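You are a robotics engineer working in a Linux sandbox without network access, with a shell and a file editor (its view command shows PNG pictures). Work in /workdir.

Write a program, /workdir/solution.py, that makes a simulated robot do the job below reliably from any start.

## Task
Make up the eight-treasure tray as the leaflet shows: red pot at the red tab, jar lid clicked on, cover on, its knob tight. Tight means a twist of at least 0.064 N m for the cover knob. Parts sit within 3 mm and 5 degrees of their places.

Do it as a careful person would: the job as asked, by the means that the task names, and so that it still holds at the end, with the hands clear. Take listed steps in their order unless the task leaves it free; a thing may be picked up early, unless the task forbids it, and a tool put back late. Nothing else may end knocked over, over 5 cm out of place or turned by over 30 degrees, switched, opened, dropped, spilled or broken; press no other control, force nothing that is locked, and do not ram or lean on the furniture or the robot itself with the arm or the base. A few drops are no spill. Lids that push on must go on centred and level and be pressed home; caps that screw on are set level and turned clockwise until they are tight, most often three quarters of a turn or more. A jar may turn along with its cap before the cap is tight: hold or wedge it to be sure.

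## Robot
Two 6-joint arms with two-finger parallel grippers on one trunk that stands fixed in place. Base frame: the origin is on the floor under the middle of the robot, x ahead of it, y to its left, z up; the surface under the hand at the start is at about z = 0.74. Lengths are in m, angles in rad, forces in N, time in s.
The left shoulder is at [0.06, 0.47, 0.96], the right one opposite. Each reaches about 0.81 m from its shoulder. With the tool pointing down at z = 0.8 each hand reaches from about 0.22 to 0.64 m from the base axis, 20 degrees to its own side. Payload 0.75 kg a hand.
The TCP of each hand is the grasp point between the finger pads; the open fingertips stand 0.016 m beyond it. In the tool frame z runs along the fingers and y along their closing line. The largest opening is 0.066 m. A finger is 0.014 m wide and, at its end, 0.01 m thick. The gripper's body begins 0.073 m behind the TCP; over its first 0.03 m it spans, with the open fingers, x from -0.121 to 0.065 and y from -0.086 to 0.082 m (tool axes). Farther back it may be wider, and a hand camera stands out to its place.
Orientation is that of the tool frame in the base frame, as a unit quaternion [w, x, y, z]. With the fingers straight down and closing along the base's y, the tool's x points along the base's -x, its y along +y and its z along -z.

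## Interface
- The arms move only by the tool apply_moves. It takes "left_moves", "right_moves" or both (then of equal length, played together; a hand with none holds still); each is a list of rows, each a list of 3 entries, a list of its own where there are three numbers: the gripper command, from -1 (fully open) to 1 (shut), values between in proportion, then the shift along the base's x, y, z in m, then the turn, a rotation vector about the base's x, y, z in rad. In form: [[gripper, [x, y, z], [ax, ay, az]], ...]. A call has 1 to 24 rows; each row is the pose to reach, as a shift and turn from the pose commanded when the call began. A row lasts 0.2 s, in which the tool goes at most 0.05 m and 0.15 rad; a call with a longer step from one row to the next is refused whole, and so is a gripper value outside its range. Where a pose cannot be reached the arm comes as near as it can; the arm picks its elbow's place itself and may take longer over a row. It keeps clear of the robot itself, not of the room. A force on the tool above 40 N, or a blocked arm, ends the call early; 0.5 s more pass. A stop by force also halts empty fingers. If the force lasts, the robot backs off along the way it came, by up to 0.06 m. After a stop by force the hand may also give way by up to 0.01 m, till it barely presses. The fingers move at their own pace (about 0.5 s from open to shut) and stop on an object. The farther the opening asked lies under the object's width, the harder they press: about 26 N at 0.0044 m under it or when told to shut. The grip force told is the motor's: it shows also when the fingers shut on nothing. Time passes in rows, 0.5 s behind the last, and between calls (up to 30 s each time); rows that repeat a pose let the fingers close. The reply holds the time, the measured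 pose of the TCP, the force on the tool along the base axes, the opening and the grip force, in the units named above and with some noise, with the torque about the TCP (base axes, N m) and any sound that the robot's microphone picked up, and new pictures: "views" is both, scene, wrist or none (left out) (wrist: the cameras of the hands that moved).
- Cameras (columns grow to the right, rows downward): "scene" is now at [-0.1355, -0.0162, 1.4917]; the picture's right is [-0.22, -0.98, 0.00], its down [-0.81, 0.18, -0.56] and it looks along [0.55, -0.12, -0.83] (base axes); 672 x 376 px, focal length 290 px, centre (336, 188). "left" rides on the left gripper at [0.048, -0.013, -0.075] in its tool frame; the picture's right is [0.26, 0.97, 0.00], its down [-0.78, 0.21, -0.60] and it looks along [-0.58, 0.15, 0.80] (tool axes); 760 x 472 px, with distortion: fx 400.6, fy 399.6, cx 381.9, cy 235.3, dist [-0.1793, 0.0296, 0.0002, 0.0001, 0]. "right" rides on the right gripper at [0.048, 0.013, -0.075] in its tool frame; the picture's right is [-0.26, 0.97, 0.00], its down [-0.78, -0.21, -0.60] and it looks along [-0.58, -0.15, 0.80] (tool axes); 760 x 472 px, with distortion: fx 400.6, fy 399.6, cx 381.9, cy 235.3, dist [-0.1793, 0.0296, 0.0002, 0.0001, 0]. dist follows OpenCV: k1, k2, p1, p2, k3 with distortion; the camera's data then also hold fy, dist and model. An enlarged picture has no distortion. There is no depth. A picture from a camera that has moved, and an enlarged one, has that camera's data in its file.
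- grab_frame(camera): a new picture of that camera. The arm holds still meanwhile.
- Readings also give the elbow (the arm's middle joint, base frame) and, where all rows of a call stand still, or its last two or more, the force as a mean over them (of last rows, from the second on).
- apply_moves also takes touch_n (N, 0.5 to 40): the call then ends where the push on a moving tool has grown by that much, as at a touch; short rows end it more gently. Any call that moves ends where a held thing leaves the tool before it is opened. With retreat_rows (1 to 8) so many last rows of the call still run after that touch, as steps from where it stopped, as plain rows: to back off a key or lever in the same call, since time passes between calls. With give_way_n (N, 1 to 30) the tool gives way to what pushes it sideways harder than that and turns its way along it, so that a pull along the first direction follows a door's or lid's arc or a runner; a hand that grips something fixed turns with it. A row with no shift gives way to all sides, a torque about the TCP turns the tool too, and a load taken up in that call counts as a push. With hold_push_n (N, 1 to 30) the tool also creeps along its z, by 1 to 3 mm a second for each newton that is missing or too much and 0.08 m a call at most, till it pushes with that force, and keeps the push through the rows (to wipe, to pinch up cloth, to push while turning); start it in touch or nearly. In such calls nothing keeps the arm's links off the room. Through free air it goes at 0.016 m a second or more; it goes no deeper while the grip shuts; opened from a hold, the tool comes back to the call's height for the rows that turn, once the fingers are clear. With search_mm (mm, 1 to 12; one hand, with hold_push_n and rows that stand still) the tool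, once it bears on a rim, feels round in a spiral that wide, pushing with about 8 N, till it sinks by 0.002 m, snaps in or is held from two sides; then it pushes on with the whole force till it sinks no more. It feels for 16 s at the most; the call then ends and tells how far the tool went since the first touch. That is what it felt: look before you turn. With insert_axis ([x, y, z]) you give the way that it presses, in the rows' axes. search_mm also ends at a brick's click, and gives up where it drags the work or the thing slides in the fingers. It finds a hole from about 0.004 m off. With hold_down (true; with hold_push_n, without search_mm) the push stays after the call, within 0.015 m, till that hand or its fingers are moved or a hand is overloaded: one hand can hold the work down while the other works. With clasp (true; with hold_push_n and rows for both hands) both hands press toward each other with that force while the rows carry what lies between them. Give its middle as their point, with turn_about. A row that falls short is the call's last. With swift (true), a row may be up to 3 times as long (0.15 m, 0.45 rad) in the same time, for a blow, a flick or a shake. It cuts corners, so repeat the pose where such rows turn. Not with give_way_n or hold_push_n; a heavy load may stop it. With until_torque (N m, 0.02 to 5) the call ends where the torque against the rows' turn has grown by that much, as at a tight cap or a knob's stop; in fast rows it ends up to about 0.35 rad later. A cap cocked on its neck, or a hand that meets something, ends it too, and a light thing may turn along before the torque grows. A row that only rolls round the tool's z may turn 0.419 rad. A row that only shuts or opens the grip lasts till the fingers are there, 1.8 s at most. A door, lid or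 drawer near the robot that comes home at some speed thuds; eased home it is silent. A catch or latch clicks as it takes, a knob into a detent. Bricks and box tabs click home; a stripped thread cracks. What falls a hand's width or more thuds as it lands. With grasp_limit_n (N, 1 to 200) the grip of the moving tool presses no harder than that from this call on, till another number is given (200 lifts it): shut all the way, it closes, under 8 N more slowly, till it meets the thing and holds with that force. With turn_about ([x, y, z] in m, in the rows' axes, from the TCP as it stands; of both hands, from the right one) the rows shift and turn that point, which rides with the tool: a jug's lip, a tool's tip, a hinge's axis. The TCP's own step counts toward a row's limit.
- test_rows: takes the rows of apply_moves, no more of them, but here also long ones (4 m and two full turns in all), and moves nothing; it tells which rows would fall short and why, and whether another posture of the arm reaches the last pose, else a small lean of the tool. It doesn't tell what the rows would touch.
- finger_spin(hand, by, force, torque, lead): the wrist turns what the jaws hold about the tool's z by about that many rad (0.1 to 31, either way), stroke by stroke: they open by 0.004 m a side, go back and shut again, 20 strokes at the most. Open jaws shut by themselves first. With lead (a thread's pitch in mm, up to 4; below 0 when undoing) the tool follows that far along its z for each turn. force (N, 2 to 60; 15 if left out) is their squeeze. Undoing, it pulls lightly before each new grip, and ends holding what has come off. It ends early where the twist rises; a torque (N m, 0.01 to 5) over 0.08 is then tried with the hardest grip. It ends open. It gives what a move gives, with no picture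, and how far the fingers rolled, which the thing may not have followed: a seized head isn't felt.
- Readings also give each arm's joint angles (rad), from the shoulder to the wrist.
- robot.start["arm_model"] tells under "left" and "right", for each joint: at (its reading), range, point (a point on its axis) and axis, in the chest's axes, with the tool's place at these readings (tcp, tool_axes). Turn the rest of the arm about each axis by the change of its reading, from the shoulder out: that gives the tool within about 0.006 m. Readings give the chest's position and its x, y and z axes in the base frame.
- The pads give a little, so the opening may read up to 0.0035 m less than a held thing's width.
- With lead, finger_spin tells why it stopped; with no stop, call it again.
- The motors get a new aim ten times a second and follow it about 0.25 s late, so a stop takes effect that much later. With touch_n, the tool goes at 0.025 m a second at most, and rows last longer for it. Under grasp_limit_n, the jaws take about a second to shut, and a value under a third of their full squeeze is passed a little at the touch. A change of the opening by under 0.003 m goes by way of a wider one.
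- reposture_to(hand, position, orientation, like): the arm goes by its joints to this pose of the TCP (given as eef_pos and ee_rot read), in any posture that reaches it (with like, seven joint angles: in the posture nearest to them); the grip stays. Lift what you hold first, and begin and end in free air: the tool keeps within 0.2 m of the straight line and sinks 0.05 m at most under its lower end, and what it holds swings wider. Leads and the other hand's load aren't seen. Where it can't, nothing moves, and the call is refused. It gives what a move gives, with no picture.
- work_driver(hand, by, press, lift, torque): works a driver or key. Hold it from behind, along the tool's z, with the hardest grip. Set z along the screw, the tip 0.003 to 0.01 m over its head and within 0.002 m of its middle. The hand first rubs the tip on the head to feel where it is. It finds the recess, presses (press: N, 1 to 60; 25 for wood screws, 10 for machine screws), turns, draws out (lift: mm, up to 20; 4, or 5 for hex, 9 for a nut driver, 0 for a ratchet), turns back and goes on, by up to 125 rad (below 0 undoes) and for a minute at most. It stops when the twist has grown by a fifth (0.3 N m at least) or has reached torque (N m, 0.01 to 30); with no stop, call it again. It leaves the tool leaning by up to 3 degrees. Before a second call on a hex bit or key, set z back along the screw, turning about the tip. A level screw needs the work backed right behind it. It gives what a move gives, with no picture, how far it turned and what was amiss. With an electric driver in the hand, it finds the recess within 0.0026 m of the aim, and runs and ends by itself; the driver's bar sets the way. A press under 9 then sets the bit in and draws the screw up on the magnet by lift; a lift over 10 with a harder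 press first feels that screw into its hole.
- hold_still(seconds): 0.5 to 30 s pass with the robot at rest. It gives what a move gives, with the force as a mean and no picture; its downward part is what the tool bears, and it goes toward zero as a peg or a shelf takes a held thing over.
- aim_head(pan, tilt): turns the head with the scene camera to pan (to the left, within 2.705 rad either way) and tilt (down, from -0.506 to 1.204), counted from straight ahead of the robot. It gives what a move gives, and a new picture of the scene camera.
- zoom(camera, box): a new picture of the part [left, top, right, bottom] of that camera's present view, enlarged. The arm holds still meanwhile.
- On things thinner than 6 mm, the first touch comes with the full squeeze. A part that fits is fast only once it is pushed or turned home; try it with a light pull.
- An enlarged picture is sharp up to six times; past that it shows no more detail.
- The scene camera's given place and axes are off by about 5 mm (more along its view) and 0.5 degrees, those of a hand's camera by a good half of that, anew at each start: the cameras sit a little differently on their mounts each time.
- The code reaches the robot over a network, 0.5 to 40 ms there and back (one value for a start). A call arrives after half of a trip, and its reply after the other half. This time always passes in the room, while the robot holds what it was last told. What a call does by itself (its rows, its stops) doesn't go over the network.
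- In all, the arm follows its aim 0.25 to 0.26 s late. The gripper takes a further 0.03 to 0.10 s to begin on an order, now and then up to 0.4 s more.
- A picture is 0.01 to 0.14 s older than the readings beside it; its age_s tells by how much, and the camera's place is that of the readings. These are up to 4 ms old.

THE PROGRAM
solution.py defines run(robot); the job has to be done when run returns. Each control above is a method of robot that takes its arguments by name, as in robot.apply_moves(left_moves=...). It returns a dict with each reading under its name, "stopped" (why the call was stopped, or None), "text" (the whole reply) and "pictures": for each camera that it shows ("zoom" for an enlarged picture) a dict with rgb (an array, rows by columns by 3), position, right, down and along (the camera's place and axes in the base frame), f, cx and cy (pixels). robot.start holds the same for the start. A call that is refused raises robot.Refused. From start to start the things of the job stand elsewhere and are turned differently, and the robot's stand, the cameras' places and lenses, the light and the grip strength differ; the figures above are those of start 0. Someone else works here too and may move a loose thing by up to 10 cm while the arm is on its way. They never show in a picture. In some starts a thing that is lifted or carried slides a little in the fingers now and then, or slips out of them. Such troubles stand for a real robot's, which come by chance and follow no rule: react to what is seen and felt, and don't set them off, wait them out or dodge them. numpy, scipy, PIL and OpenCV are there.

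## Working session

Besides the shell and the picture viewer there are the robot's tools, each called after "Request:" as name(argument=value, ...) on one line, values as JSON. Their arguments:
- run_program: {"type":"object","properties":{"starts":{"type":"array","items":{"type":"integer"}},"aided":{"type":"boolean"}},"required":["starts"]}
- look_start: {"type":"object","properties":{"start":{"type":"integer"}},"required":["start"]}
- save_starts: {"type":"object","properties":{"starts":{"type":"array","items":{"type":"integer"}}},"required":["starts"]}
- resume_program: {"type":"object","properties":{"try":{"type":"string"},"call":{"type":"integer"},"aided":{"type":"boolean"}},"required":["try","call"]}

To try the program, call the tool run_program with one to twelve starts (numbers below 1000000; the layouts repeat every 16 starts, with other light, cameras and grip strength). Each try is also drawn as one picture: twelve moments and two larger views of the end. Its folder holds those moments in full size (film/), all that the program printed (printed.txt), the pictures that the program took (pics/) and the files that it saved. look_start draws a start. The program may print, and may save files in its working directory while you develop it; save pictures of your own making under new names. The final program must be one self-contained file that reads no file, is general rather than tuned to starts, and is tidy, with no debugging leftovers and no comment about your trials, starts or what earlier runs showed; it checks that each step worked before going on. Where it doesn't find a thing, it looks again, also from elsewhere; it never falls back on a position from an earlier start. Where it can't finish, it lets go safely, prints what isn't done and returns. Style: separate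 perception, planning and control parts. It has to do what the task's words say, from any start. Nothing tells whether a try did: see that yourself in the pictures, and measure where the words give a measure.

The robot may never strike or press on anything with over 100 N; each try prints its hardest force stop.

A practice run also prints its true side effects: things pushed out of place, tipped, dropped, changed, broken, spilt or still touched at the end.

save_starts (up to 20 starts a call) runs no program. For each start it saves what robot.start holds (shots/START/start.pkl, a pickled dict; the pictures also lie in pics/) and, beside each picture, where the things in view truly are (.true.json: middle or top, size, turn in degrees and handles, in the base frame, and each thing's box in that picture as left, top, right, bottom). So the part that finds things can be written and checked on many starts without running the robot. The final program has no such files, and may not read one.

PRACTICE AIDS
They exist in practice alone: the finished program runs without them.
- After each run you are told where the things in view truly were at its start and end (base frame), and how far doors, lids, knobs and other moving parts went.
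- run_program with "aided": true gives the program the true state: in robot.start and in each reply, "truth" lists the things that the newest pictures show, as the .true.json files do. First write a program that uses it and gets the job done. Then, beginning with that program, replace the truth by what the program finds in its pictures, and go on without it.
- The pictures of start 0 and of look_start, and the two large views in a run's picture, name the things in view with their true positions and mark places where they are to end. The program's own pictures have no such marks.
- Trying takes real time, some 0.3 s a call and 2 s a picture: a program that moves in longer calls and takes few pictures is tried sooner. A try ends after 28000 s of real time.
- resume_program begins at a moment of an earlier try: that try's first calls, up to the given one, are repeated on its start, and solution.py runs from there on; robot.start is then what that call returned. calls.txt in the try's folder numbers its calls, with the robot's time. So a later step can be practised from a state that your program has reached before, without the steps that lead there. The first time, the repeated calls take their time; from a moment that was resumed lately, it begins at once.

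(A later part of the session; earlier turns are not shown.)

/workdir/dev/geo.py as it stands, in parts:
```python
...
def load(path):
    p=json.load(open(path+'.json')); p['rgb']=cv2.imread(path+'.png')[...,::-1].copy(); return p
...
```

Request:
run_program(starts=[100,71,73,81,56,59], aided=true)

```text
start 100: the program ran to its end; ended at 1986 s after 1249 calls; force stops 0; side effects: none; picture: runs/028_start100/film.png
truly, at the start (base frame, m): lacquer tray middle [0.605, 0.075, 0.755], turned -90.0 degrees; red snack pot middle [0.395, -0.039, 0.765], turned 25.0 degrees; teal snack pot middle [0.558, -0.129, 0.765], turned -73.0 degrees; orange snack pot middle [0.42, 0.423, 0.765], turned -171.0 degrees; purple snack pot middle [0.419, 0.195, 0.765], turned -94.0 degrees; yellow snack pot middle [0.681, -0.153, 0.765], turned -71.0 degrees; blue snack pot middle [0.424, 0.078, 0.765], turned -99.0 degrees; pink snack pot middle [0.393, -0.232, 0.765], turned 21.0 degrees; green snack pot middle [0.429, 0.304, 0.765], turned -92.0 degrees; seed jar middle [0.498, -0.238, 0.763], turned -157.0 degrees; tray cover middle [0.613, 0.336, 0.767], turned -91.0 degrees; jar lid middle [0.615, -0.275, 0.746], turned -89.0 degrees; cover knob middle [0.708, -0.261, 0.753], turned 36.0 degrees; toothpick pot middle [0.426, -0.83, 0.769], turned -90.0 degrees; yellow sample cone middle [0.437, -0.985, 0.806], turned -90.0 degrees; cone shelf middle [0.431, -0.47, 0.757], turned -90.0 degrees
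truly, at the end (base frame, m): lacquer tray middle [0.572, 0.091, 0.755], turned -90.0 degrees; red snack pot middle [0.511, 0.091, 0.771], turned -90.0 degrees; teal snack pot middle [0.531, 0.042, 0.771], turned -45.0 degrees; orange snack pot middle [0.581, 0.02, 0.771], turned 0.0 degrees; purple snack pot middle [0.63, 0.04, 0.771], turned 45.0 degrees; yellow snack pot middle [0.651, 0.091, 0.771], turned 90.0 degrees; blue snack pot middle [0.63, 0.141, 0.771], turned 135.0 degrees; pink snack pot middle [0.581, 0.161, 0.771], turned -180.0 degrees; green snack pot middle [0.53, 0.141, 0.771], turned -135.0 degrees; seed jar middle [0.58, 0.092, 0.769], turned -89.0 degrees; tray cover middle [0.581, 0.091, 0.789], turned -46.0 degrees; jar lid middle [0.58, 0.092, 0.792], turned 151.0 degrees; cover knob middle [0.581, 0.091, 0.82], turned 13.0 degrees; cone shelf middle [0.431, -0.47, 0.757], turned -90.0 degrees; shelf rest middle [0.431, -0.47, 0.747], turned -90.0 degrees; express label middle [0.537, 0.68, 0.815], turned -90.0 degrees
truly, parts that move: gift box right inner wall turns from 90 (shut) to 0 (open) degrees: 0 at the start, 0 to 0 on the way, 0 at the end; gift box right wall top turns from 90 (shut) to 0 (open) degrees: 0 at the start, 0 to 0 on the way, 0 at the end
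Could not put the yellow pot in its place: no way found to bring the yellow pot to its place.
Could not set the pink pot upright: no way found to pick up the pink pot.
Could not set the pink pot upright: no way found to pick up the pink pot.
Could not put the yellow pot in its place: the right arm was stopped: stopped in row 3 (right hand): the held thing left the tool; the commanded pose is now the measured one.
Could not set the pink pot upright: no way found to pick up the pink pot.
Could not set the pink pot upright: no way found to pick up the pink pot.
Planning anew: the pink pot has been moved.
Could not put the cover in its place: the left arm was stopped: dropped on purpose.
Could not put the cover knob in its place: the right arm was stopped: dropped on purpose.
Could not set the cover knob upright: no way found to pick up the cover knob.
Could not put the cover knob in its place: no way found to bring the cover knob to its place.
Could not put the cover knob in its place: no way found to bring the cover knob to its place.
Could not put the cover knob in its place: no way found to bring the cover knob to its place.
Could not set the cover knob upright: no way found to pick up the cover knob.
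Could not put the cover knob in its place: no way found to bring the cover knob to its place.
The tray is made up and its knob is tight.

start 71: the program ran to its end; ended at 1364 s after 835 calls; force stops 0; side effects: none; picture: runs/028_start71/film.png
truly, at the start (base frame, m): lacquer tray middle [0.555, 0.025, 0.755], turned -90.0 degrees; red snack pot middle [0.365, -0.081, 0.765], turned -89.0 degrees; teal snack pot middle [0.495, -0.159, 0.765], turned -4.0 degrees; orange snack pot middle [0.335, 0.416, 0.765], turned 81.0 degrees; purple snack pot middle [0.38, 0.146, 0.765], turned -92.0 degrees; yellow snack pot middle [0.621, -0.191, 0.765], turned 127.0 degrees; blue snack pot middle [0.361, 0.034, 0.765], turned -91.0 degrees; pink snack pot middle [0.388, -0.191, 0.765], turned -91.0 degrees; green snack pot middle [0.365, 0.266, 0.765], turned -84.0 degrees; seed jar middle [0.405, -0.285, 0.763], turned -15.0 degrees; tray cover middle [0.555, 0.283, 0.767], turned -90.0 degrees; jar lid middle [0.525, -0.3, 0.746], turned -173.0 degrees; cover knob middle [0.666, -0.411, 0.753], turned -140.0 degrees
truly, at the end (base frame, m): lacquer tray middle [0.529, 0.06, 0.755], turned -90.0 degrees; red snack pot middle [0.467, 0.06, 0.771], turned -91.0 degrees; teal snack pot middle [0.488, 0.011, 0.771], turned -45.0 degrees; orange snack pot middle [0.538, -0.011, 0.771], turned 0.0 degrees; purple snack pot middle [0.587, 0.01, 0.771], turned 45.0 degrees; yellow snack pot middle [0.608, 0.06, 0.771], turned 90.0 degrees; blue snack pot middle [0.587, 0.11, 0.771], turned 135.0 degrees; pink snack pot middle [0.537, 0.13, 0.771], turned -180.0 degrees; green snack pot middle [0.487, 0.109, 0.771], turned -135.0 degrees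; seed jar middle [0.537, 0.061, 0.769], turned -121.0 degrees; tray cover middle [0.564, 0.21, 0.791], turned -87.0 degrees; jar lid middle [0.537, 0.061, 0.793], turned -101.0 degrees; cover knob middle [0.666, -0.411, 0.753], turned -140.0 degrees; cone shelf middle [0.381, -0.52, 0.757], turned -90.0 degrees; express label middle [0.487, 0.63, 0.815], turned -90.0 degrees; shelf rest middle [0.381, -0.52, 0.747], turned -90.0 degrees
truly, parts that move: gift box right inner wall turns from 90 (shut) to 0 (open) degrees: 0 at the start, 0 to 0 on the way, 0 at the end; gift box right wall top turns from 90 (shut) to 0 (open) degrees: 0 at the start, 0 to 0 on the way, 0 at the end
Could not put the cover in its place: the left arm was stopped: dropped on purpose.
Could not find the cover: it is nowhere to be seen.
Could not find the cover: it is nowhere to be seen.
Could not find the cover: it is nowhere to be seen.
Could not find the cover: it is nowhere to be seen.
Could not find the cover: it is nowhere to be seen.
Could not find the cover: it is nowhere to be seen.
Could not find the cover: it is nowhere to be seen.
Could not find the cover: it is nowhere to be seen.
Could not find the cover: it is nowhere to be seen.
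Could not find the cover: it is nowhere to be seen.
Not done: find the cover; put the cover in its place; find the cover knob; put the cover knob in its place; tighten the cover knob.

start 73: the program ran to its end; ended at 1332 s after 810 calls; force stops 0; side effects: none; picture: runs/028_start73/film.png
truly, at the start (base frame, m): lacquer tray middle [0.555, 0.025, 0.755], turned -90.0 degrees; red snack pot middle [0.376, -0.078, 0.765], turned -90.0 degrees; teal snack pot middle [0.489, -0.181, 0.765], turned -78.0 degrees; orange snack pot middle [0.332, 0.38, 0.765], turned 66.0 degrees; purple snack pot middle [0.369, 0.15, 0.765], turned -81.0 degrees; yellow snack pot middle [0.614, -0.163, 0.765], turned 66.0 degrees; blue snack pot middle [0.349, 0.031, 0.765], turned 96.0 degrees; pink snack pot middle [0.38, -0.179, 0.765], turned -89.0 degrees; green snack pot middle [0.37, 0.265, 0.765], turned -95.0 degrees; seed jar middle [0.355, -0.282, 0.763], turned -93.0 degrees; tray cover middle [0.556, 0.299, 0.767], turned -91.0 degrees; jar lid middle [0.598, -0.318, 0.746], turned -102.0 degrees; cover knob middle [0.718, -0.311, 0.753], turned -165.0 degrees; cone shelf middle [0.381, -0.52, 0.757], turned -90.0 degrees; label rail middle [0.478, -0.52, 0.771], turned -90.0 degrees; shelf rest middle [0.381, -0.52, 0.747], turned -90.0 degrees
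truly, at the end (base frame, m): lacquer tray middle [0.525, 0.054, 0.755], turned -91.0 degrees; red snack pot middle [0.464, 0.055, 0.771], turned -91.0 degrees; teal snack pot middle [0.483, 0.006, 0.771], turned -45.0 degrees; orange snack pot middle [0.533, -0.016, 0.771], turned -1.0 degrees; purple snack pot middle [0.583, 0.004, 0.771], turned 45.0 degrees; yellow snack pot middle [0.605, 0.053, 0.771], turned 89.0 degrees; blue snack pot middle [0.584, 0.103, 0.771], turned 134.0 degrees; pink snack pot middle [0.534, 0.125, 0.771], turned 180.0 degrees; green snack pot middle [0.484, 0.105, 0.771], turned -136.0 degrees; seed jar middle [0.534, 0.055, 0.769], turned 142.0 degrees; tray cover middle [0.561, 0.243, 0.795], turned -90.0 degrees; jar lid middle [0.534, 0.055, 0.792], turned 2.0 degrees; cover knob middle [0.718, -0.311, 0.753], turned -165.0 degrees; cone shelf middle [0.381, -0.52, 0.757], turned -90.0 degrees; express label middle [0.487, 0.63, 0.815], turned -90.0 degrees; shelf rest middle [0.381, -0.52, 0.747], turned -90.0 degrees
truly, parts that move: gift box right inner wall turns from 90 (shut) to 0 (open) degrees: 0 at the start, 0 to 0 on the way, 0 at the end; gift box right wall top turns from 90 (shut) to 0 (open) degrees: 0 at the start, 0 to 0 on the way, 0 at the end
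Could not put the cover in its place: the left arm was stopped: dropped on purpose.
Could not find the cover: it is nowhere to be seen.
Could not find the cover: it is nowhere to be seen.
Could not find the cover: it is nowhere to be seen.
Could not find the cover: it is nowhere to be seen.
Could not find the cover: it is nowhere to be seen.
Could not find the cover: it is nowhere to be seen.
Could not find the cover: it is nowhere to be seen.
Could not find the cover: it is nowhere to be seen.
Could not find the cover: it is nowhere to be seen.
Could not find the cover: it is nowhere to be seen.
Not done: find the cover; put the cover in its place; find the cover knob; put the cover knob in its place; tighten the cover knob.

start 81: the program ran to its end; ended at 858 s after 616 calls; force stops 0; side effects: none; picture: runs/028_start81/film.png
truly, at the start (base frame, m): lacquer tray middle [0.505, -0.025, 0.755], turned -90.0 degrees; red snack pot middle [0.315, -0.142, 0.765], turned -88.0 degrees; teal snack pot middle [0.448, -0.221, 0.765], turned 95.0 degrees; orange snack pot middle [0.325, 0.36, 0.765], turned 142.0 degrees; purple snack pot middle [0.324, 0.092, 0.765], turned -91.0 degrees; yellow snack pot middle [0.579, -0.244, 0.765], turned -73.0 degrees; blue snack pot middle [0.326, -0.016, 0.765], turned -96.0 degrees; pink snack pot middle [0.338, -0.274, 0.765], turned -91.0 degrees; green snack pot middle [0.321, 0.208, 0.765], turned -128.0 degrees; seed jar middle [0.378, -0.383, 0.763], turned 175.0 degrees; tray cover middle [0.521, 0.25, 0.767], turned -90.0 degrees; jar lid middle [0.495, -0.384, 0.746], turned 139.0 degrees; cover knob middle [0.704, -0.298, 0.753], turned -77.0 degrees
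truly, at the end (base frame, m): lacquer tray middle [0.494, -0.047, 0.755], turned -90.0 degrees; red snack pot middle [0.432, -0.047, 0.771], turned -90.0 degrees; teal snack pot middle [0.453, -0.096, 0.771], turned -45.0 degrees; orange snack pot middle [0.502, -0.117, 0.771], turned 0.0 degrees; purple snack pot middle [0.553, -0.096, 0.771], turned 45.0 degrees; yellow snack pot middle [0.573, -0.046, 0.771], turned 90.0 degrees; blue snack pot middle [0.552, 0.004, 0.771], turned 135.0 degrees; pink snack pot middle [0.503, 0.025, 0.771], turned -180.0 degrees; green snack pot middle [0.453, 0.003, 0.771], turned -135.0 degrees; seed jar middle [0.502, -0.047, 0.769], turned 147.0 degrees; tray cover middle [0.503, -0.047, 0.789], turned 0.0 degrees; jar lid middle [0.502, -0.047, 0.792], turned -114.0 degrees; cover knob middle [0.612, -0.141, 0.753], turned -51.0 degrees; express label middle [0.437, 0.58, 0.815], turned -90.0 degrees; cone shelf middle [0.331, -0.57, 0.757], turned -90.0 degrees; shelf rest middle [0.331, -0.57, 0.747], turned -90.0 degrees
truly, parts that move: gift box right inner wall turns from 90 (shut) to 0 (open) degrees: 0 at the start, 0 to 0 on the way, 0 at the end; gift box right wall top turns from 90 (shut) to 0 (open) degrees: 0 at the start, 0 to 0 on the way, 0 at the end
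Could not put the cover in its place: the left arm was stopped: dropped on purpose.
Could not put the cover knob in its place: the right arm was stopped: dropped on purpose.
Could not put the cover knob in its place: no way found to bring the cover knob to its place.
Could not put the cover knob in its place: no way found to bring the cover knob to its place.
Could not put the cover knob in its place: no way found to bring the cover knob to its place.
Could not put the cover knob in its place: no way found to bring the cover knob to its place.
Could not put the cover knob in its place: no way found to bring the cover knob to its place.
Could not put the cover knob in its place: no way found to bring the cover knob to its place.
Could not put the cover knob in its place: no way found to bring the cover knob to its place.
Could not put the cover knob in its place: no way found to bring the cover knob to its place.
Could not put the cover knob in its place: no way found to bring the cover knob to its place.
Not done: put the cover knob in its place; tighten the cover knob.

start 56: the program ran to its end; ended at 1570 s after 1050 calls; force stops 0; side effects: none; picture: runs/028_start56/film.png
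truly, at the start (base frame, m): lacquer tray middle [0.505, -0.025, 0.755], turned -90.0 degrees; red snack pot middle [0.331, -0.127, 0.765], turned -87.0 degrees; teal snack pot middle [0.454, -0.219, 0.765], turned -104.0 degrees; orange snack pot middle [0.329, 0.319, 0.765], turned 93.0 degrees; purple snack pot middle [0.33, 0.096, 0.765], turned -92.0 degrees; yellow snack pot middle [0.566, -0.231, 0.765], turned -92.0 degrees; blue snack pot middle [0.324, -0.023, 0.765], turned -93.0 degrees; pink snack pot middle [0.318, -0.255, 0.765], turned -74.0 degrees; green snack pot middle [0.315, 0.208, 0.765], turned -95.0 degrees; seed jar middle [0.309, -0.355, 0.763], turned -93.0 degrees; tray cover middle [0.516, 0.236, 0.767], turned -91.0 degrees; jar lid middle [0.438, -0.352, 0.746], turned 48.0 degrees; cover knob middle [0.558, -0.325, 0.753], turned 142.0 degrees; side board middle [0.47, -0.57, 0.795], turned -90.0 degrees; label rail middle [0.428, -0.57, 0.771], turned -90.0 degrees; cone shelf middle [0.331, -0.57, 0.757], turned -90.0 degrees
truly, at the end (base frame, m): lacquer tray middle [0.502, -0.026, 0.755], turned -90.0 degrees; red snack pot middle [0.44, -0.027, 0.771], turned -90.0 degrees; teal snack pot middle [0.461, -0.076, 0.771], turned -45.0 degrees; orange snack pot middle [0.511, -0.096, 0.771], turned 0.0 degrees; purple snack pot middle [0.561, -0.076, 0.771], turned 45.0 degrees; yellow snack pot middle [0.582, -0.026, 0.771], turned 90.0 degrees; blue snack pot middle [0.562, 0.023, 0.771], turned 135.0 degrees; pink snack pot middle [0.511, 0.043, 0.771], turned 180.0 degrees; green snack pot middle [0.461, 0.023, 0.771], turned -135.0 degrees; seed jar middle [0.51, -0.026, 0.769], turned 41.0 degrees; tray cover middle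 [0.511, -0.026, 0.789], turned 179.0 degrees; jar lid middle [0.51, -0.026, 0.792], turned 167.0 degrees; cover knob middle [0.511, -0.026, 0.82], turned -105.0 degrees; express label middle [0.437, 0.58, 0.815], turned -90.0 degrees; cone shelf middle [0.331, -0.57, 0.757], turned -90.0 degrees; shelf rest middle [0.331, -0.57, 0.747], turned -90.0 degrees
truly, parts that move: gift box right inner wall turns from 90 (shut) to 0 (open) degrees: 0 at the start, 0 to 0 on the way, 0 at the end; gift box right wall top turns from 90 (shut) to 0 (open) degrees: 0 at the start, 0 to 0 on the way, 0 at the end
Could not put the purple pot in its place: the right arm was stopped: stopped in row 10 (right hand): the held thing left the tool; the commanded pose is now the measured one.
Could not put the blue pot in its place: the right arm was stopped: stopped in row 2 (right hand): the held thing left the tool; the commanded pose is now the measured one.
Could not put the cover in its place: the left arm was stopped: dropped on purpose.
Could not put the cover knob in its place: the right arm was stopped: dropped on purpose.
Could not set the cover knob upright: the fingers did not get round the cover knob.
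The tray is made up and its knob is tight.

start 59: the program ran to its end; ended at 2007 s after 1239 calls; force stops 0; side effects: none; picture: runs/028_start59/film.png
truly, at the start (base frame, m): lacquer tray middle [0.505, -0.125, 0.755], turned -90.0 degrees; red snack pot middle [0.324, -0.223, 0.765], turned -95.0 degrees; teal snack pot middle [0.441, -0.349, 0.765], turned -72.0 degrees; orange snack pot middle [0.33, 0.246, 0.765], turned -161.0 degrees; purple snack pot middle [0.32, 0.005, 0.765], turned -90.0 degrees; yellow snack pot middle [0.565, -0.331, 0.765], turned -75.0 degrees; blue snack pot middle [0.322, -0.114, 0.765], turned -95.0 degrees; pink snack pot middle [0.326, -0.375, 0.765], turned -94.0 degrees; green snack pot middle [0.324, 0.121, 0.765], turned -85.0 degrees; seed jar middle [0.334, -0.48, 0.763], turned -111.0 degrees; tray cover middle [0.521, 0.15, 0.767], turned -90.0 degrees; jar lid middle [0.463, -0.478, 0.746], turned -164.0 degrees; cover knob middle [0.588, -0.463, 0.753], turned -97.0 degrees; side board middle [0.47, -0.67, 0.795], turned -90.0 degrees; label rail middle [0.428, -0.67, 0.771], turned -90.0 degrees; cone shelf middle [0.331, -0.67, 0.757], turned -90.0 degrees
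truly, at the end (base frame, m): lacquer tray middle [0.495, -0.132, 0.755], turned -91.0 degrees; red snack pot middle [0.433, -0.131, 0.771], turned -91.0 degrees; teal snack pot middle [0.452, -0.18, 0.771], turned -47.0 degrees; orange snack pot middle [0.501, -0.203, 0.771], turned -1.0 degrees; purple snack pot middle [0.553, -0.183, 0.771], turned 44.0 degrees; yellow snack pot middle [0.574, -0.133, 0.771], turned 89.0 degrees; blue snack pot middle [0.555, -0.083, 0.771], turned 134.0 degrees; pink snack pot middle [0.506, -0.061, 0.771], turned 179.0 degrees; green snack pot middle [0.455, -0.081, 0.771], turned -136.0 degrees; seed jar middle [0.504, -0.132, 0.769], turned -112.0 degrees; tray cover middle [0.504, -0.132, 0.789], turned 87.0 degrees; jar lid middle [0.504, -0.132, 0.792], turned -170.0 degrees; cover knob middle [0.504, -0.132, 0.82], turned -92.0 degrees; express label middle [0.437, 0.48, 0.815], turned -90.0 degrees; gift box right wall top middle [0.314, 0.575, 0.741], turned to 0.0 degrees (shut 90.0, open 0.0); gift box right inner wall middle [0.314, 0.536, 0.741], turned to 0.0 degrees (shut 90.0, open 0.0)
truly, parts that move: gift box right wall top turns from 90 (shut) to 0 (open) degrees: 0 at the start, 0 to 0 on the way, 0 at the end; gift box right inner wall turns from 90 (shut) to 0 (open) degrees: 0 at the start, 0 to 0 on the way, 0 at the end
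Could not put the blue pot in its place: the right arm was stopped: stopped in row 3 (right hand): the held thing left the tool; the commanded pose is now the measured one.
Could not put the cover in its place: the left arm was stopped: dropped on purpose.
Could not set the cover upright: the right arm was stopped: stopped in row 4 (right hand): the held thing left the tool; the commanded pose is now the measured one.
Could not make sure of the cover: it is nowhere to be seen.
Could not make sure of the cover: it is nowhere to be seen.
Could not make sure of the cover: it is nowhere to be seen.
Could not put the cover in its place: the right arm was stopped: stopped in row 3 (right hand): the held thing left the tool; the commanded pose is now the measured one.
Could not put the cover knob in its place: the right arm was stopped: dropped on purpose.
The tray is made up and its knob is tight.
```

```bash
cd /workdir; grep -nE "PRINT|DROP|find|survey|reach|AMISS|glance \['" runs/028_start100/dev.txt | cut -c1-210 | sed -n 1,150p
```

```text
1:  find 4 ['pink pot 0.58 [ 391.9 -218.7    0. ] [  0.   0. 111.]', 'seed jar 0.75 [ 496.3 -224.5    0. ] [0.  0.  0.1]'] 5.9s
2:[9] survey 7.4s
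3:  look001 t=16 left corr [-1.2 12.5  0.2] [-4.2  2.8  4.7] sd [1.4 1.2 1. ] red:110/133 pur:88/163 blu:159/160 AMISS ['tray', 'orange pot', 'green pot', 'cover'] 1.3s
4:  look002 t=25 right corr [ 1.2 12.9 -2.2] [-2.7 -2.2  2.1] sd [0.7 1.  0.6] tra:28/38 red:110/111 tea:218/220 yel:213/214 pin:179/183 jar:88/154 lid:48/48 kno:84/87 AMISS ['blue pot'] 1.1s
6:  find 1 ['pink pot 0.99 [ 393.4 -217.8    0. ] [  0.    0.  111.6]'] 0.4s
8:[16] reach blue pot left lean -0 [505.2 473.9   0. ] [ 0.  0. 15.]
24:[46] reach tray left lean -0 [576.2 108.5  -0. ] [  -0.    -0.  -179.5]
38:[64] reach seed jar right lean 15 [402.  56.   0.] [ 0.  0. 45.]
54:[93] reach seed jar left lean 20 
60:  look020 t=155 left corr [ 0.5 -0.6 -0.8] [-0.1 -0.1  0. ] sd [0.7 0.8 0.4] red:93/97 tea:205/223 yel:156/175 pin:14/15 jar:111/123 lid:23/25 AMISS ['tray'] 0.6s
74:[127] reach jar lid right lean -10 [402.  56.   0.] [  0.   0. 150.]
90:[162] reach jar lid left lean 20 
117:[204] reach red pot right lean -0 [409.5   0.    0. ] [0. 0. 0.]
129:  look040 t=314 right corr [-0.3 -0.1 -0. ] [ 0.1 -0.2  0. ] sd [0.6 0.7 0.4] tra:82/93 red:128/135 tea:23/35 yel:95/100 pin:103/139 AMISS ['purple pot'] 0.5s
134:[235] reach red pot left lean 10 
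154:[267] reach teal pot right lean 30 
174:[295] reach orange pot left lean -5 [436.5 416.3   0. ] [  0.   0. -30.]
180:  look055 t=405 left corr [-0.4  0.1  0.2] [-0.   0.1 -0.1] sd [0.7 0.6 0.4] ora:81/81 blu:111/124 gre:54/64 AMISS ['cover'] 0.4s
190:[324] reach orange pot left lean 50 
210:[357] reach purple pot left lean 40 
229:PRINT 390 Could not put the yellow pot in its place: no way found to bring the yellow pot to its place.
231:  find 4 ['pink pot 0.83 [ 378.2 -214.8   55.9] [  43.  -139.8   31.6]', 'cover knob 0.50 False'] 13.9s
232:[398] survey 16.1s
235:PRINT 398 Could not set the pink pot upright: no way found to pick up the pink pot.
237:  find 4 ['cover knob 0.50 False'] 0.0s
238:[402] survey 1.9s
241:PRINT 402 Could not set the pink pot upright: no way found to pick up the pink pot.
243:  find 4 ['cover knob 0.50 False'] 0.0s
244:[406] survey 2.1s
248:  find 1 ['pink pot 0.80 [ 394.4 -213.6    0. ] [  0.    0.  111.3]'] 0.2s
250:[408] reach yellow pot right lean 30 [458.  -48.5   0. ] [ 0.  0. 90.]
260:PRINT 423 Could not put the yellow pot in its place: the right arm was stopped: stopped in row 3 (right hand): the held thing left the tool; the commanded pose is now the measured one.
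262:  find 4 ['yellow pot 0.78 [ 662.1 -132.1   16.2] [ 2.6  0.2 20.7]', 'pink pot 0.82 [ 377.1 -213.3   56. ] [  42.7 -139.8   31.8]', 'cover knob 0.50 False'] 24.2s
263:[431] survey 26.1s
268:[431] reach yellow pot right lean 30 [577.2 -82.1   0. ] [ 0.  0. 15.]
283:PRINT 462 Could not set the pink pot upright: no way found to pick up the pink pot.
285:  find 4 ['cover knob 0.50 False'] 0.0s
286:[470] survey 1.9s
289:PRINT 470 Could not set the pink pot upright: no way found to pick up the pink pot.
291:  find 4 ['cover knob 0.50 False'] 0.0s
292:[474] survey 1.9s
296:  find 1 ['pink pot 0.85 [ 378.8 -224.2    0. ] [  0.    0.  112.4]'] 0.3s
298:[476] reach yellow pot right lean -15 [451.5 -80.2   0. ] [  0.   0. 150.]
299:  look080 t=683 right corr [ 1.2 -1.1  6.2] [-0.5 -0.8  0.5] sd [1.1 0.9 0.4] red:19/110 tea:51/121 ora:56/171 pur:1/79 yel:119/123 AMISS ['tray'] 0.6s
300:  glance ['pink pot'] 0.5s
302:PRINT 480 Planning anew: the pink pot has been moved.
304:[480] reach yellow pot right lean -15 [451.5 -80.2   0. ] [  0.   0. 150.]
305:  look081 t=685 right corr [0.6 0.1 0.6] [-0.1 -0.3  0.1] sd [1.1 0.8 0.4] red:23/121 tea:51/131 ora:57/170 pur:2/72 yel:111/115 AMISS ['tray'] 0.5s
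310:  look083 t=694 right corr [-0.2 -0.  -0. ] [0. 0. 0.] sd [1.2 0.9 0.9] tea:23/40 ora:29/75 yel:67/69 AMISS ['tray'] 0.4s
313:  look084 t=708 right corr [-0.6  3.3 -2.2] [ 0.7  0.1 -0.3] sd [0.7 0.7 0.8] tea:4/68 ora:27/46 yel:70/70 pin:129/150 AMISS ['tray'] 0.6s
316:  look085 t=723 right corr [-0.1 -0.   0.9] [ 0.1 -0.1  0. ] sd [0.7 0.6 0.4] tea:2/67 ora:25/51 yel:117/117 pin:131/154 AMISS ['tray'] 0.4s
321:[513] reach yellow pot left lean 45 
341:[546] reach blue pot left lean 25 
361:[574] reach pink pot right lean -0 [398.3  -6.5   0. ] [  -0.   -0. -120.]
377:[606] reach pink pot left lean 10 
397:[640] reach green pot left lean -0 
417:[671] reach cover left lean 20 
426:DROP cover row 7 of 12 at [584.1 123.2  78.9] [ 0.3 -0.3  0.6] ['snap']
427:PRINT 685 Could not put the cover in its place: the left arm was stopped: dropped on purpose.
429:  find 4 ['cover 0.91 [601.8 180.3  31.2] [-12.8   6.3  -0.3]', 'cover knob 0.50 False'] 4.8s
430:[693] survey 6.7s
434:[693] reach cover left lean 20 [550. 372.   0.] [  0.   0. -45.]
450:[725] reach cover left lean -20 
470:  find 1 ['cover knob 0.50 False'] 0.2s
472:  find 1 ['cover knob 0.50 False'] 0.2s
474:  find 1 ['cover knob 0.96 [ 706.9 -244.8    0. ] [0.  0.  0.3]'] 0.1s
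476:[763] reach cover knob right lean 55 
485:DROP cover knob row 14 of 19 at [589.3 100.3  95.6] [ 0.2 -0.8 58.2] ['snap']
486:PRINT 777 Could not put the cover knob in its place: the right arm was stopped: dropped on purpose.
488:  find 4 ['cover knob 0.50 False'] 0.0s
489:[786] survey 2.7s
492:  find 1 ['cover knob 0.58 [750.4  55.6   0. ] [0. 0. 0.]'] 0.2s
494:  find 1 ['cover knob 0.50 False'] 3.0s
496:  find 1 ['cover knob 0.50 False'] 0.1s
498:  find 1 ['cover knob 0.50 False'] 3.1s
500:  find 1 ['cover knob 0.70 [866.9 252.4  14.3] [-75.1  62.9  77.3]'] 0.9s
501:  look140 t=1124 left corr [ 0.2  0.3 -0.1] [ 0.2 -0.  -0.1] sd [0.9 1.  0.5] tra:70/106 red:58/78 tea:110/121 ora:21/27 gre:22/38 cov:241/297 AMISS ['cover knob'] 0.7s
502:  find 1 ['cover knob 0.50 False'] 2.0s
504:  find 1 ['cover knob 0.50 False'] 2.6s
506:  find 1 ['cover knob 0.50 False'] 0.0s
508:  find 1 ['cover knob 0.50 False'] 0.5s
510:  find 1 ['cover knob 0.50 False'] 1.7s
512:  find 1 ['cover knob 0.50 False'] 2.5s
514:  find 1 ['cover knob 0.50 False'] 2.7s
515:PRINT 815 Could not set the cover knob upright: no way found to pick up the cover knob.
517:  find 4 ['cover knob 0.84 [701.6  52.6   0. ] [0.  0.  0.2]'] 0.1s
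518:[823] survey 2.7s
520:PRINT 823 Could not put the cover knob in its place: no way found to bring the cover knob to its place.
522:[827] survey 2.1s
524:  find 1 ['cover knob 0.60 [719.1  55.4   0. ] [0.  0.  0.1]'] 2.8s
526:  find 1 ['cover knob 0.50 False'] 2.4s
528:  find 1 ['cover knob 0.50 False'] 2.6s
530:  find 1 ['cover knob 0.60 [632.4  48.9  61.6] [-2.1  0.1  0.1]'] 2.9s
532:  find 1 ['cover knob 0.50 False'] 1.3s
534:  find 1 ['cover knob 0.50 False'] 0.9s
536:  find 1 ['cover knob 0.50 False'] 0.8s
538:  find 1 ['cover knob 0.50 False'] 2.0s
540:  find 1 ['cover knob 0.51 [ 800.3 -461.6    0. ] [0.  0.  0.3]'] 2.5s
542:  find 1 ['cover knob 0.50 False'] 0.5s
544:  find 1 ['cover knob 0.50 False'] 3.3s
546:  find 1 ['cover knob 0.62 [ 906.5 -477.     0. ] [0.  0.  0.1]'] 4.2s
547:PRINT 858 Could not put the cover knob in its place: no way found to bring the cover knob to its place.
549:  find 4 ['cover knob 0.87 [701.3  52.8   0. ] [0.  0.  0.2]'] 0.2s
550:[866] survey 3.2s
552:PRINT 866 Could not put the cover knob in its place: no way found to bring the cover knob to its place.
554:[870] survey 2.5s
556:  find 1 ['cover knob 0.60 [717.4  54.9   0. ] [0.  0.  0.1]'] 3.0s
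558:  find 1 ['cover knob 0.50 False'] 3.5s
560:  find 1 ['cover knob 0.50 False'] 2.3s
562:  find 1 ['cover knob 0.50 False'] 2.8s
564:  find 1 ['cover knob 0.50 False'] 1.7s
566:  find 1 ['cover knob 0.50 False'] 2.6s
568:  find 1 ['cover knob 0.50 False'] 1.1s
570:  find 1 ['cover knob 0.50 False'] 1.7s
572:  find 1 ['cover knob 0.50 False'] 2.9s
574:  find 1 ['cover knob 0.50 False'] 0.5s
576:  find 1 ['cover knob 0.50 False'] 3.2s
578:  find 1 ['cover knob 0.69 [ 920.9 -416.5   14.5] [-70.9  66.8  72.3]'] 2.8s
579:PRINT 901 Could not set the cover knob upright: no way found to pick up the cover knob.
581:  find 4 ['cover knob 0.87 [701.3  52.8   0. ] [0.  0.  0.2]'] 0.1s
582:[909] survey 2.7s
584:PRINT 909 Could not put the cover knob in its place: no way found to bring the cover knob to its place.
586:[913] survey 2.5s
588:  find 1 ['cover knob 0.65 [718.7  55.5   0. ] [0.  0.  0.1]'] 3.2s
589:  look172 t=1417 right corr [-0.   0.  -0.3] [ 0.  0. -0.] sd [1.  1.  0.6] tra:55/105 red:31/49 tea:17/19 ora:40/40 pur:58/60 gre:54/63 cov:202/305 AMISS ['cover knob'] 0.7s
590:  find 1 ['cover knob 0.50 False'] 2.5s
592:  find 1 ['cover knob 0.50 False'] 1.9s
594:  find 1 ['cover knob 0.50 False'] 2.9s
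595:  look175 t=1445 right corr [ 0.1 -0.2  0.1] [-0.1 -0.1  0. ] sd [1.1 1.3 1.3] tra:32/61 tea:61/64 ora:95/95 pur:54/112 yel:33/44 cov:126/224 AMISS ['cover knob'] 0.7s
596:  find 1 ['cover knob 0.97 [642.1  53.3  57.6] [ 1.6 -5.2 -0.7]'] 1.8s
598:[926] reach cover knob left lean 40 [486. 364.   0.] [  -0.   -0. -105.]
614:[962] reach cover knob left lean 20 
635:[989] reach cover knob left lean 30 
782:PRINT 1249 The tray is made up and its knob is tight.
```

```bash
cd /workdir; export OMP_NUM_THREADS=1 OPENBLAS_NUM_THREADS=1; cat > dev/a3.py <<'E'
exec(open('/workdir/dev/sf.py').read().split("if __name__")[0])
d,n=sys.argv[1].split(':')
st=pickle.load(open(f'runs/{d}/survey{n}.pkl','rb')); ims=[cv2.imdecode(z['rgb'],1)[...,::-1] for z in st['zooms'][:4]]
h=max(i.shape[0] for i in ims); w=max(i.shape[1] for i in ims); ims=[np.pad(i,((0,h-i.shape[0]),(0,w-i.shape[1]),(0,0))) for i in ims]
cv2.imwrite('tmp/a.png',np.vstack([np.hstack(ims[2:]),np.hstack(ims[:2])]))
E
python3 dev/a3.py 028_start100:398; cat src/20_vision.py
```

```text
# ======================================================================================================
# Perception: pictures, edges and the fit of models to them
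# ======================================================================================================

# paint: hue and its tolerance (degrees), least saturation, most saturation
PAINTS = {
    "red": (1, 12, 0.2, 2), "teal": (176, 16, 0.2, 2), "orange": (23, 9, 0.25, 2), "purple": (277, 18, 0.2, 2),
    "yellow": (48, 9, 0.25, 2), "blue": (224, 16, 0.2, 2), "pink": (336, 14, 0.16, 0.7), "green": (125, 24, 0.2, 2),
    "gold": (43, 13, 0.3, 2), "trim": (40, 18, 0.25, 2),
}
LIKE_PAINTS = {"gold": ("yellow", "orange"), "yellow": ("gold",), "red": ("red", "orange", "pink")}


def ramp(values, low, high):
    return np.clip((values - low) / (high - low), 0, 1)


def white_of(rgb):
    """The colour of the light, from the picture's light and nearly grey parts."""
    pixels = rgb[::3, ::3].reshape(-1, 3).astype(np.float32) + 1
    pixels = pixels[pixels.max(axis=1) < 250]
    white = np.ones(3, np.float32)
    for spread in (0.4, 0.2, 0.1):
        balanced = pixels / white
        level = balanced.mean(axis=1)
        grey = np.ptp(balanced, axis=1) < spread * level
        if grey.sum() < 200:
            break
        grey &= level >= 0.7 * np.percentile(level[grey], 90)
        white = np.median(pixels[grey], axis=0)
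    return np.maximum(white, 30)


class Body:
    """Something whose pose is sought. `doubt` is the covariance of the pose (3 shifts and 3 turns along the base axes,
    about the pivot), or None if it is known. A body with a `carrier` moves along with that other body."""

    def __init__(self, pose, shape=None, doubt=None, pivot=None):
        self.pose, self.shape, self.doubt, self.pivot = pose, shape, doubt, pivot
        self.carrier = self.covariance = None


class View:
    """A picture with its lens; `camera` is the Body of the camera that took it."""

    def __init__(self, picture, camera, white=None):
        self.camera = camera
        self.focal = np.array([picture["f"], picture.get("fy", picture["f"])])
        self.centre = np.array([picture["cx"], picture["cy"]]) - 0.5
        self.dist = picture.get("dist")
        self.white = white_of(picture["rgb"]) if white is None else white
        self.image = cv2.GaussianBlur(picture["rgb"].astype(np.float32) / self.white.astype(np.float32), (0, 0), 0.7)
        self.size = np.array(self.image.shape[1::-1])
        self.hsv = cv2.cvtColor(self.image, cv2.COLOR_RGB2HSV)
        self.blind = np.zeros(self.image.shape[:2], np.uint8)
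        self.maps = {}

    @property
    def eye(self):
        return self.camera.pose[:3, 3]

    def project(self, points):
        """Pixels of points; those that the lens cannot show come out far outside the picture."""
        local = (np.asarray(points) - self.eye) @ self.camera.pose[:3, :3]
        plane = local[..., :2] / np.maximum(local[..., 2:], 1e-4)
        if self.dist is not None:
            k1, k2, p1, p2, k3 = self.dist
            x, y = plane[..., 0], plane[..., 1]
            r2 = np.minimum(x * x + y * y, 2.5)
            gain = 1 + r2 * (k1 + r2 * (k2 + r2 * k3))
            plane = np.stack([x * gain + 2 * p1 * x * y + p2 * (r2 + 2 * x * x),
                              y * gain + 2 * p2 * x * y + p1 * (r2 + 2 * y * y)], axis=-1)
        return plane * self.focal + self.centre

    def ray(self, pixel):
        plane = (np.asarray(pixel, float) - self.centre) / self.focal
        if self.dist is not None:
            plane = cv2.undistortPoints(plane.reshape(1, 1, 2), np.eye(3), np.asarray(self.dist, float)).ravel()
        return self.camera.pose[:3, :3] @ unit(np.r_[plane, 1.0])

    def on_level(self, pixel, z):
        ray = self.ray(pixel)
        return self.eye + ray * (z - self.eye[2]) / min(ray[2], -1e-3)

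    def holds(self, pixels, margin=0.0):
        """Which pixels lie in the picture and are not blanked out."""
        columns, rows = np.moveaxis(np.clip(pixels.round(), 0, self.size - 1).astype(int), -1, 0)
        return np.all((pixels >= margin) & (pixels <= self.size - 1 - margin), axis=-1) & (self.blind[rows, columns] == 0)

    def may_show(self, body):
        pixels = self.project(carry(body.pose, body.shape.hull.corners))
        return np.all(pixels.max(axis=0) > 0) and np.all(pixels.min(axis=0) < self.size)

    def silhouette(self, pose, solids, margin):
        """A mask of what convex solids cover in the picture, grown by a margin in pixels."""
        mask = np.zeros_like(self.blind)
        for solid in solids:
            points = carry(pose, solid.corners)
            points = points[(points - self.eye) @ self.camera.pose[:3, 2] > 0.005]
            if len(points) >= 3:
                outline = cv2.convexHull(np.clip(self.project(points), -2e4, 2e4).round().astype(np.int32))
                cv2.fillConvexPoly(mask, outline, 1)
                cv2.polylines(mask, [outline], True, 1, 2 * margin + 1)
        return mask

    def paint_map(self, paint):
        """How well each pixel matches a paint, from 0 to 1."""
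        if paint not in self.maps:
            hue, saturation, value = cv2.split(self.hsv)
            if paint == "black":
                match = ramp(value, 0.62, 0.42) * ramp(saturation * value, 0.2, 0.1)
            elif paint == "white":
                match = ramp(value, 0.45, 0.7) * ramp(saturation, 0.32, 0.18)
            else:
                middle, tolerance, low, high = PAINTS[paint]
                match = (ramp(np.abs(wrapped(hue - middle, 360)), 1.5 * tolerance, 0.75 * tolerance)
                         * ramp(saturation, low - 0.1, low + 0.1) * ramp(saturation, high + 0.08, high - 0.08)
                         * ramp(value, 0.14, 0.3))
            if paint == "trim":
                blue = self.image[..., 2]
                match = np.maximum(match, ramp(blue / (cv2.morphologyEx(blue, cv2.MORPH_CLOSE, np.ones((11, 11))) + 0.01), 0.88, 0.72))
            self.maps[paint] = match.astype(np.float32)
        return self.maps[paint]


def sampled(image, pixels):
    pixels = pixels.astype(np.float32)
    return cv2.remap(image, pixels[..., 0], pixels[..., 1], cv2.INTER_LINEAR, borderMode=cv2.BORDER_REPLICATE)


class Sighting:
    """The edges of one body that should show in one view, and the places where the picture has such edges."""

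    def __init__(self, view, body, others):
        self.view, self.body = view, body
        eye = carry(inverse(body.pose), view.eye)
        parts = [part for part in body.shape.solids + body.shape.borders if part.paint]
        outlines = [part.outline(eye) for part in parts]
        edges = np.concatenate(outlines)
        paints = np.concatenate([[part.paint] * len(outline) for part, outline in zip(parts, outlines)])
        lighter = np.concatenate([np.full(len(outline), isinstance(part, Border))
                                  for part, outline in zip(parts, outlines)])
        shown = view.holds(view.project(carry(body.pose, edges[:, 0])), 4)
        shown &= np.abs(np.einsum("nj,nj->n", edges[:, 1], unit(eye - edges[:, 0]))) < 0.97
        self.edges, self.paints, self.lighter = edges[shown], paints[shown], lighter[shown]
        if len(self.edges):
            shown = ~self.hidden(eye, others)
            self.edges, self.paints, self.lighter = self.edges[shown], self.paints[shown], self.lighter[shown]
        self.pixels, self.normals = self.in_picture()
        self.offsets = self.strengths = None

    def hidden(self, eye, others):
        """Which edges are hidden, or have the same paint of the same body behind them."""
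        points = self.edges[:, 0]
        sight = unit(points - eye)
        across = unit(np.cross(self.edges[:, 1], sight))
        beside = points - 0.0008 * across * np.sign(np.einsum("nj,nj->n", across, self.edges[:, 2]))[:, None]
        hidden = np.zeros(len(points), bool)
        for solid in self.body.shape.solids:
            hidden |= solid.cuts(points, eye, -0.0002)
            alike = (self.paints == solid.paint) & ~self.lighter
            if alike.any():
                hidden[alike] |= solid.cuts(beside[alike] + 0.3 * sight[alike], eye, -0.0001)
        for other in others:
            if other is not self.body:
                into = inverse(other.pose) @ self.body.pose
                starts, end = carry(into, points - 0.002 * sight), carry(into, eye)
                if other.shape.hull.cuts(starts, end, 0.0005).any():
                    for solid in other.shape.solids:
                        hidden |= solid.cuts(starts, end, 0.0005)
        return hidden

    def in_picture(self):
        """The edges' pixels and their outward normals in the picture."""
        point, direction, inward = self.edges.transpose(1, 0, 2)
        pixels, ahead, inside = self.view.project(
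            carry(self.body.pose, np.stack([point, point + 1e-4 * direction, point + 1e-4 * inward])))
        normals = unit((ahead - pixels)[:, ::-1] * [1, -1])
        return pixels, normals * np.where(np.einsum("nj,nj->n", normals, inside - pixels) > 0, -1, 1)[:, None]

    def contrast(self, shifts, reach):
        """For each shift of the whole outline in the picture: how much better its inside matches than its outside."""
        total = np.zeros(len(shifts))
        for paint in set(self.paints):
            chosen = np.flatnonzero(self.paints == paint)
            chosen, count = chosen[::1 + len(chosen) // 200], len(chosen)
            pixels, step = self.pixels[chosen] + shifts[:, None], reach * self.normals[chosen]
            match, value = self.view.paint_map(paint), self.view.hsv[..., 2]
            inside, outside = sampled(match, pixels - step), sampled(match, pixels + step)
            lighter = inside * np.clip(4 * (sampled(value, pixels - step) - sampled(value, pixels + step)), -1, 1)
            total += count * np.where(self.lighter[chosen], 0.6 * lighter, inside - outside).mean(axis=1)
        return total

    def search(self, reach):
        """Finds, across each edge and within a reach in pixels, the three best matching steps in the picture."""
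        steps = np.arange(-reach - 2.5, reach + 2.75, 0.5)
        line = self.pixels[:, None] + steps[None, :, None] * self.normals[:, None]
        sideways = self.normals[:, None, ::-1] * [1, -1]
        colours = sum(sampled(self.view.image, line + k * sideways) for k in (-1.2, 0, 1.2)) / 3
        match = np.zeros(line.shape[:2], np.float32)
        for paint in set(self.paints):
            match[self.paints == paint] = sampled(self.view.paint_map(paint), line[self.paints == paint])
        change = colours[:, 2:-6] - colours[:, 6:-2]
        slope = np.linalg.norm(colours[:, 3:-5] - colours[:, 5:-3], axis=2)
        inside, outside = np.maximum(match[:, :-8], match[:, 1:-7]), match[:, 8:]
        size = np.linalg.norm(change, axis=2)
        quality = inside * np.where(self.lighter[:, None], ramp(change.max(axis=2), 0.015, 0.08)
                                    * (change.max(axis=2) > -change.min(axis=2)),
                                    ramp(size, 0.03, 0.16) * (1 - 0.8 * ramp(outside, 0.4, 0.9)))
        left, middle, right = slope[:, :-2], slope[:, 1:-1], slope[:, 2:]
        quality = quality[:, 1:-1] * ((middle >= left) & (middle > right))
        quality *= ramp(middle / ((middle * (quality > 0.3)).max(axis=1, keepdims=True) + 1e-9), 0.15, 0.5)
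        places = steps[5:-5] + 0.25 * np.clip((left - right) / np.minimum(left - 2 * middle + right, -1e-9), -1, 1)
        best = np.argsort(-quality, axis=1)[:, :3]
        self.offsets, self.strengths = np.take_along_axis(places, best, 1), np.take_along_axis(quality, best, 1)

    def misses(self, scale):
        """Each edge's distance in pixels to the step that suits it best, and the weight which that step gets."""
        points = carry(self.body.pose, self.edges[:, 0])
        moved = np.einsum("nj,nj->n", self.view.project(points) - self.pixels, self.normals)
        misses = self.offsets - moved[:, None]
        weights = self.strengths / (1 + (misses / scale) ** 2) ** 2
        best = weights.argmax(axis=1)[:, None]
        return np.take_along_axis(misses, best, 1)[:, 0], np.take_along_axis(weights, best, 1)[:, 0]

    def gradients(self):
        """The edges' points, and how their pixels move along the normals when the points move."""
        points = carry(self.body.pose, self.edges[:, 0])
        moved = self.view.project(points + 1e-5 * np.eye(3)[:, None]) - self.view.project(points)
        return points, np.einsum("knj,nj->nk", moved, self.normals) / 1e-5

    def found(self):
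        """How many of the edges have a step right where they should be."""
        misses, weights = self.misses(2.0)
        return int(np.sum((np.abs(misses) < 1.3) & (weights > 0.15)))


class Fit:
    """Moves bodies and cameras, as far as their doubt allows, until the bodies' edges lie on the pictures' edges."""

    PIXEL_NOISE, FEWEST_EDGES = 1.5, 20

    def __init__(self, views, sought, others=(), ignored=(), fixed_cameras=False):
        self.views, self.sought, self.ignored = list(views), list(sought), ignored
        self.others = self.sought + [body for body in others if body not in self.sought]
        cameras = [] if fixed_cameras else {id(view.camera): view.camera for view in self.views}.values()
        self.free = [body for body in (*cameras, *self.sought) if body.doubt is not None]
        self.origins = [body.pose for body in self.free]
        self.pivots = [self.pivot_of(body) for body in self.free]
        self.twists = np.zeros((len(self.free), 6))
        self.sightings = []

    @staticmethod
    def pivot_of(body):
        return body.pose[:3, 3] if body.pivot is None else body.pivot

    def sight(self):
        self.sightings = [Sighting(view, body, self.others) for view in self.views for body in self.sought
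                          if body not in self.ignored and view.may_show(body)]
        self.sightings = [sighting for sighting in self.sightings if len(sighting.edges) >= 4]

    def solve(self, equations):
        """One Gauss-Newton step on (sighting, misses, weights) triples."""
        size = 6 * len(self.free)
        if not size:
            return
        normal = block_diag(*[np.linalg.inv(body.doubt) for body in self.free])
        pull = -normal @ self.twists.ravel()
        for sighting, misses, weights in equations:
            points, gradients = sighting.gradients()
            jacobian = np.zeros((len(points), size))
            for body, sign in ((sighting.body, 1), (sighting.body.carrier, 1), (sighting.view.camera, -1)):
                if body in self.free:
                    k = self.free.index(body)
                    arms = points - self.pivots[k] - self.twists[k, :3]
                    jacobian[:, 6 * k:6 * k + 6] += sign * np.hstack([gradients, np.cross(arms, gradients)])
            weighted = jacobian.T * weights / self.PIXEL_NOISE ** 2
            normal += weighted @ jacobian
            pull += weighted @ misses
        covariance = np.linalg.inv(normal)
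        self.start_from(self.twists + (covariance @ pull).reshape(-1, 6))
        for k, body in enumerate(self.free):
            body.covariance = covariance[6 * k:6 * k + 6, 6 * k:6 * k + 6]

    def start_from(self, twists):
        """Moves each free body by a twist from where it was at first."""
        self.twists = twists
        for k, body in enumerate(self.free):
            body.pose = twisted(self.origins[k], twists[k], self.pivots[k])
            if body.carrier in self.free:
                j = self.free.index(body.carrier)
                body.pose = twisted(body.pose, twists[j], self.pivots[j])
        return self

    def slide(self, groups, reach, step=None):
        """Coarse start: for each (view, bodies) group, finds the shift in the picture, of up to `reach` pixels, that
        suits the bodies' outlines best, and moves what is free by that much."""
        self.sight()
        equations = []
        for view, bodies in groups:
            sightings = [s for s in self.sightings if s.view is view and s.body in bodies]
            count = sum(len(sighting.edges) for sighting in sightings)
            if count < self.FEWEST_EDGES:
                continue
            best = np.zeros(2)
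            for span, pace in ((reach, step or max(2.0, reach / 16)), (4.0, 1.0)):
                shifts = best + np.mgrid[-span:span + 0.1:pace, -span:span + 0.1:pace].reshape(2, -1).T
                scores = sum(sighting.contrast(shifts, 1.5 + pace / 2) for sighting in sightings)
                best = shifts[np.argmax(scores * (1 - 0.25 * np.linalg.norm(shifts, axis=1) / reach))]
            if scores.max() > 0.08 * count:
                equations += [(s, s.normals @ best, np.full(len(s.edges), 0.2)) for s in sightings]
        if equations:
            self.solve(equations)
        return self

    def refine(self, reaches=(9, 5, 3)):
        for reach in reaches:
            self.sight()
            for sighting in self.sightings:
                sighting.search(reach)
            for scale in (0.9, 0.6, 0.45, 0.35):
                self.solve([(s, *s.misses(scale * reach)) for s in self.sightings])
        return self

    def undo(self):
        for body, origin in zip(self.free, self.origins):
            body.pose = origin

    def expected(self, *bodies):
        """How many of the bodies' edges should show."""
        return sum(len(sighting.edges) for sighting in self.sightings if sighting.body in bodies)

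    def support(self, *bodies):
        """How many of the bodies' edges were found, and which share of those that should show."""
        found = sum(sighting.found() for sighting in self.sightings if sighting.body in bodies)
        return found, found / max(1, self.expected(*bodies))
```

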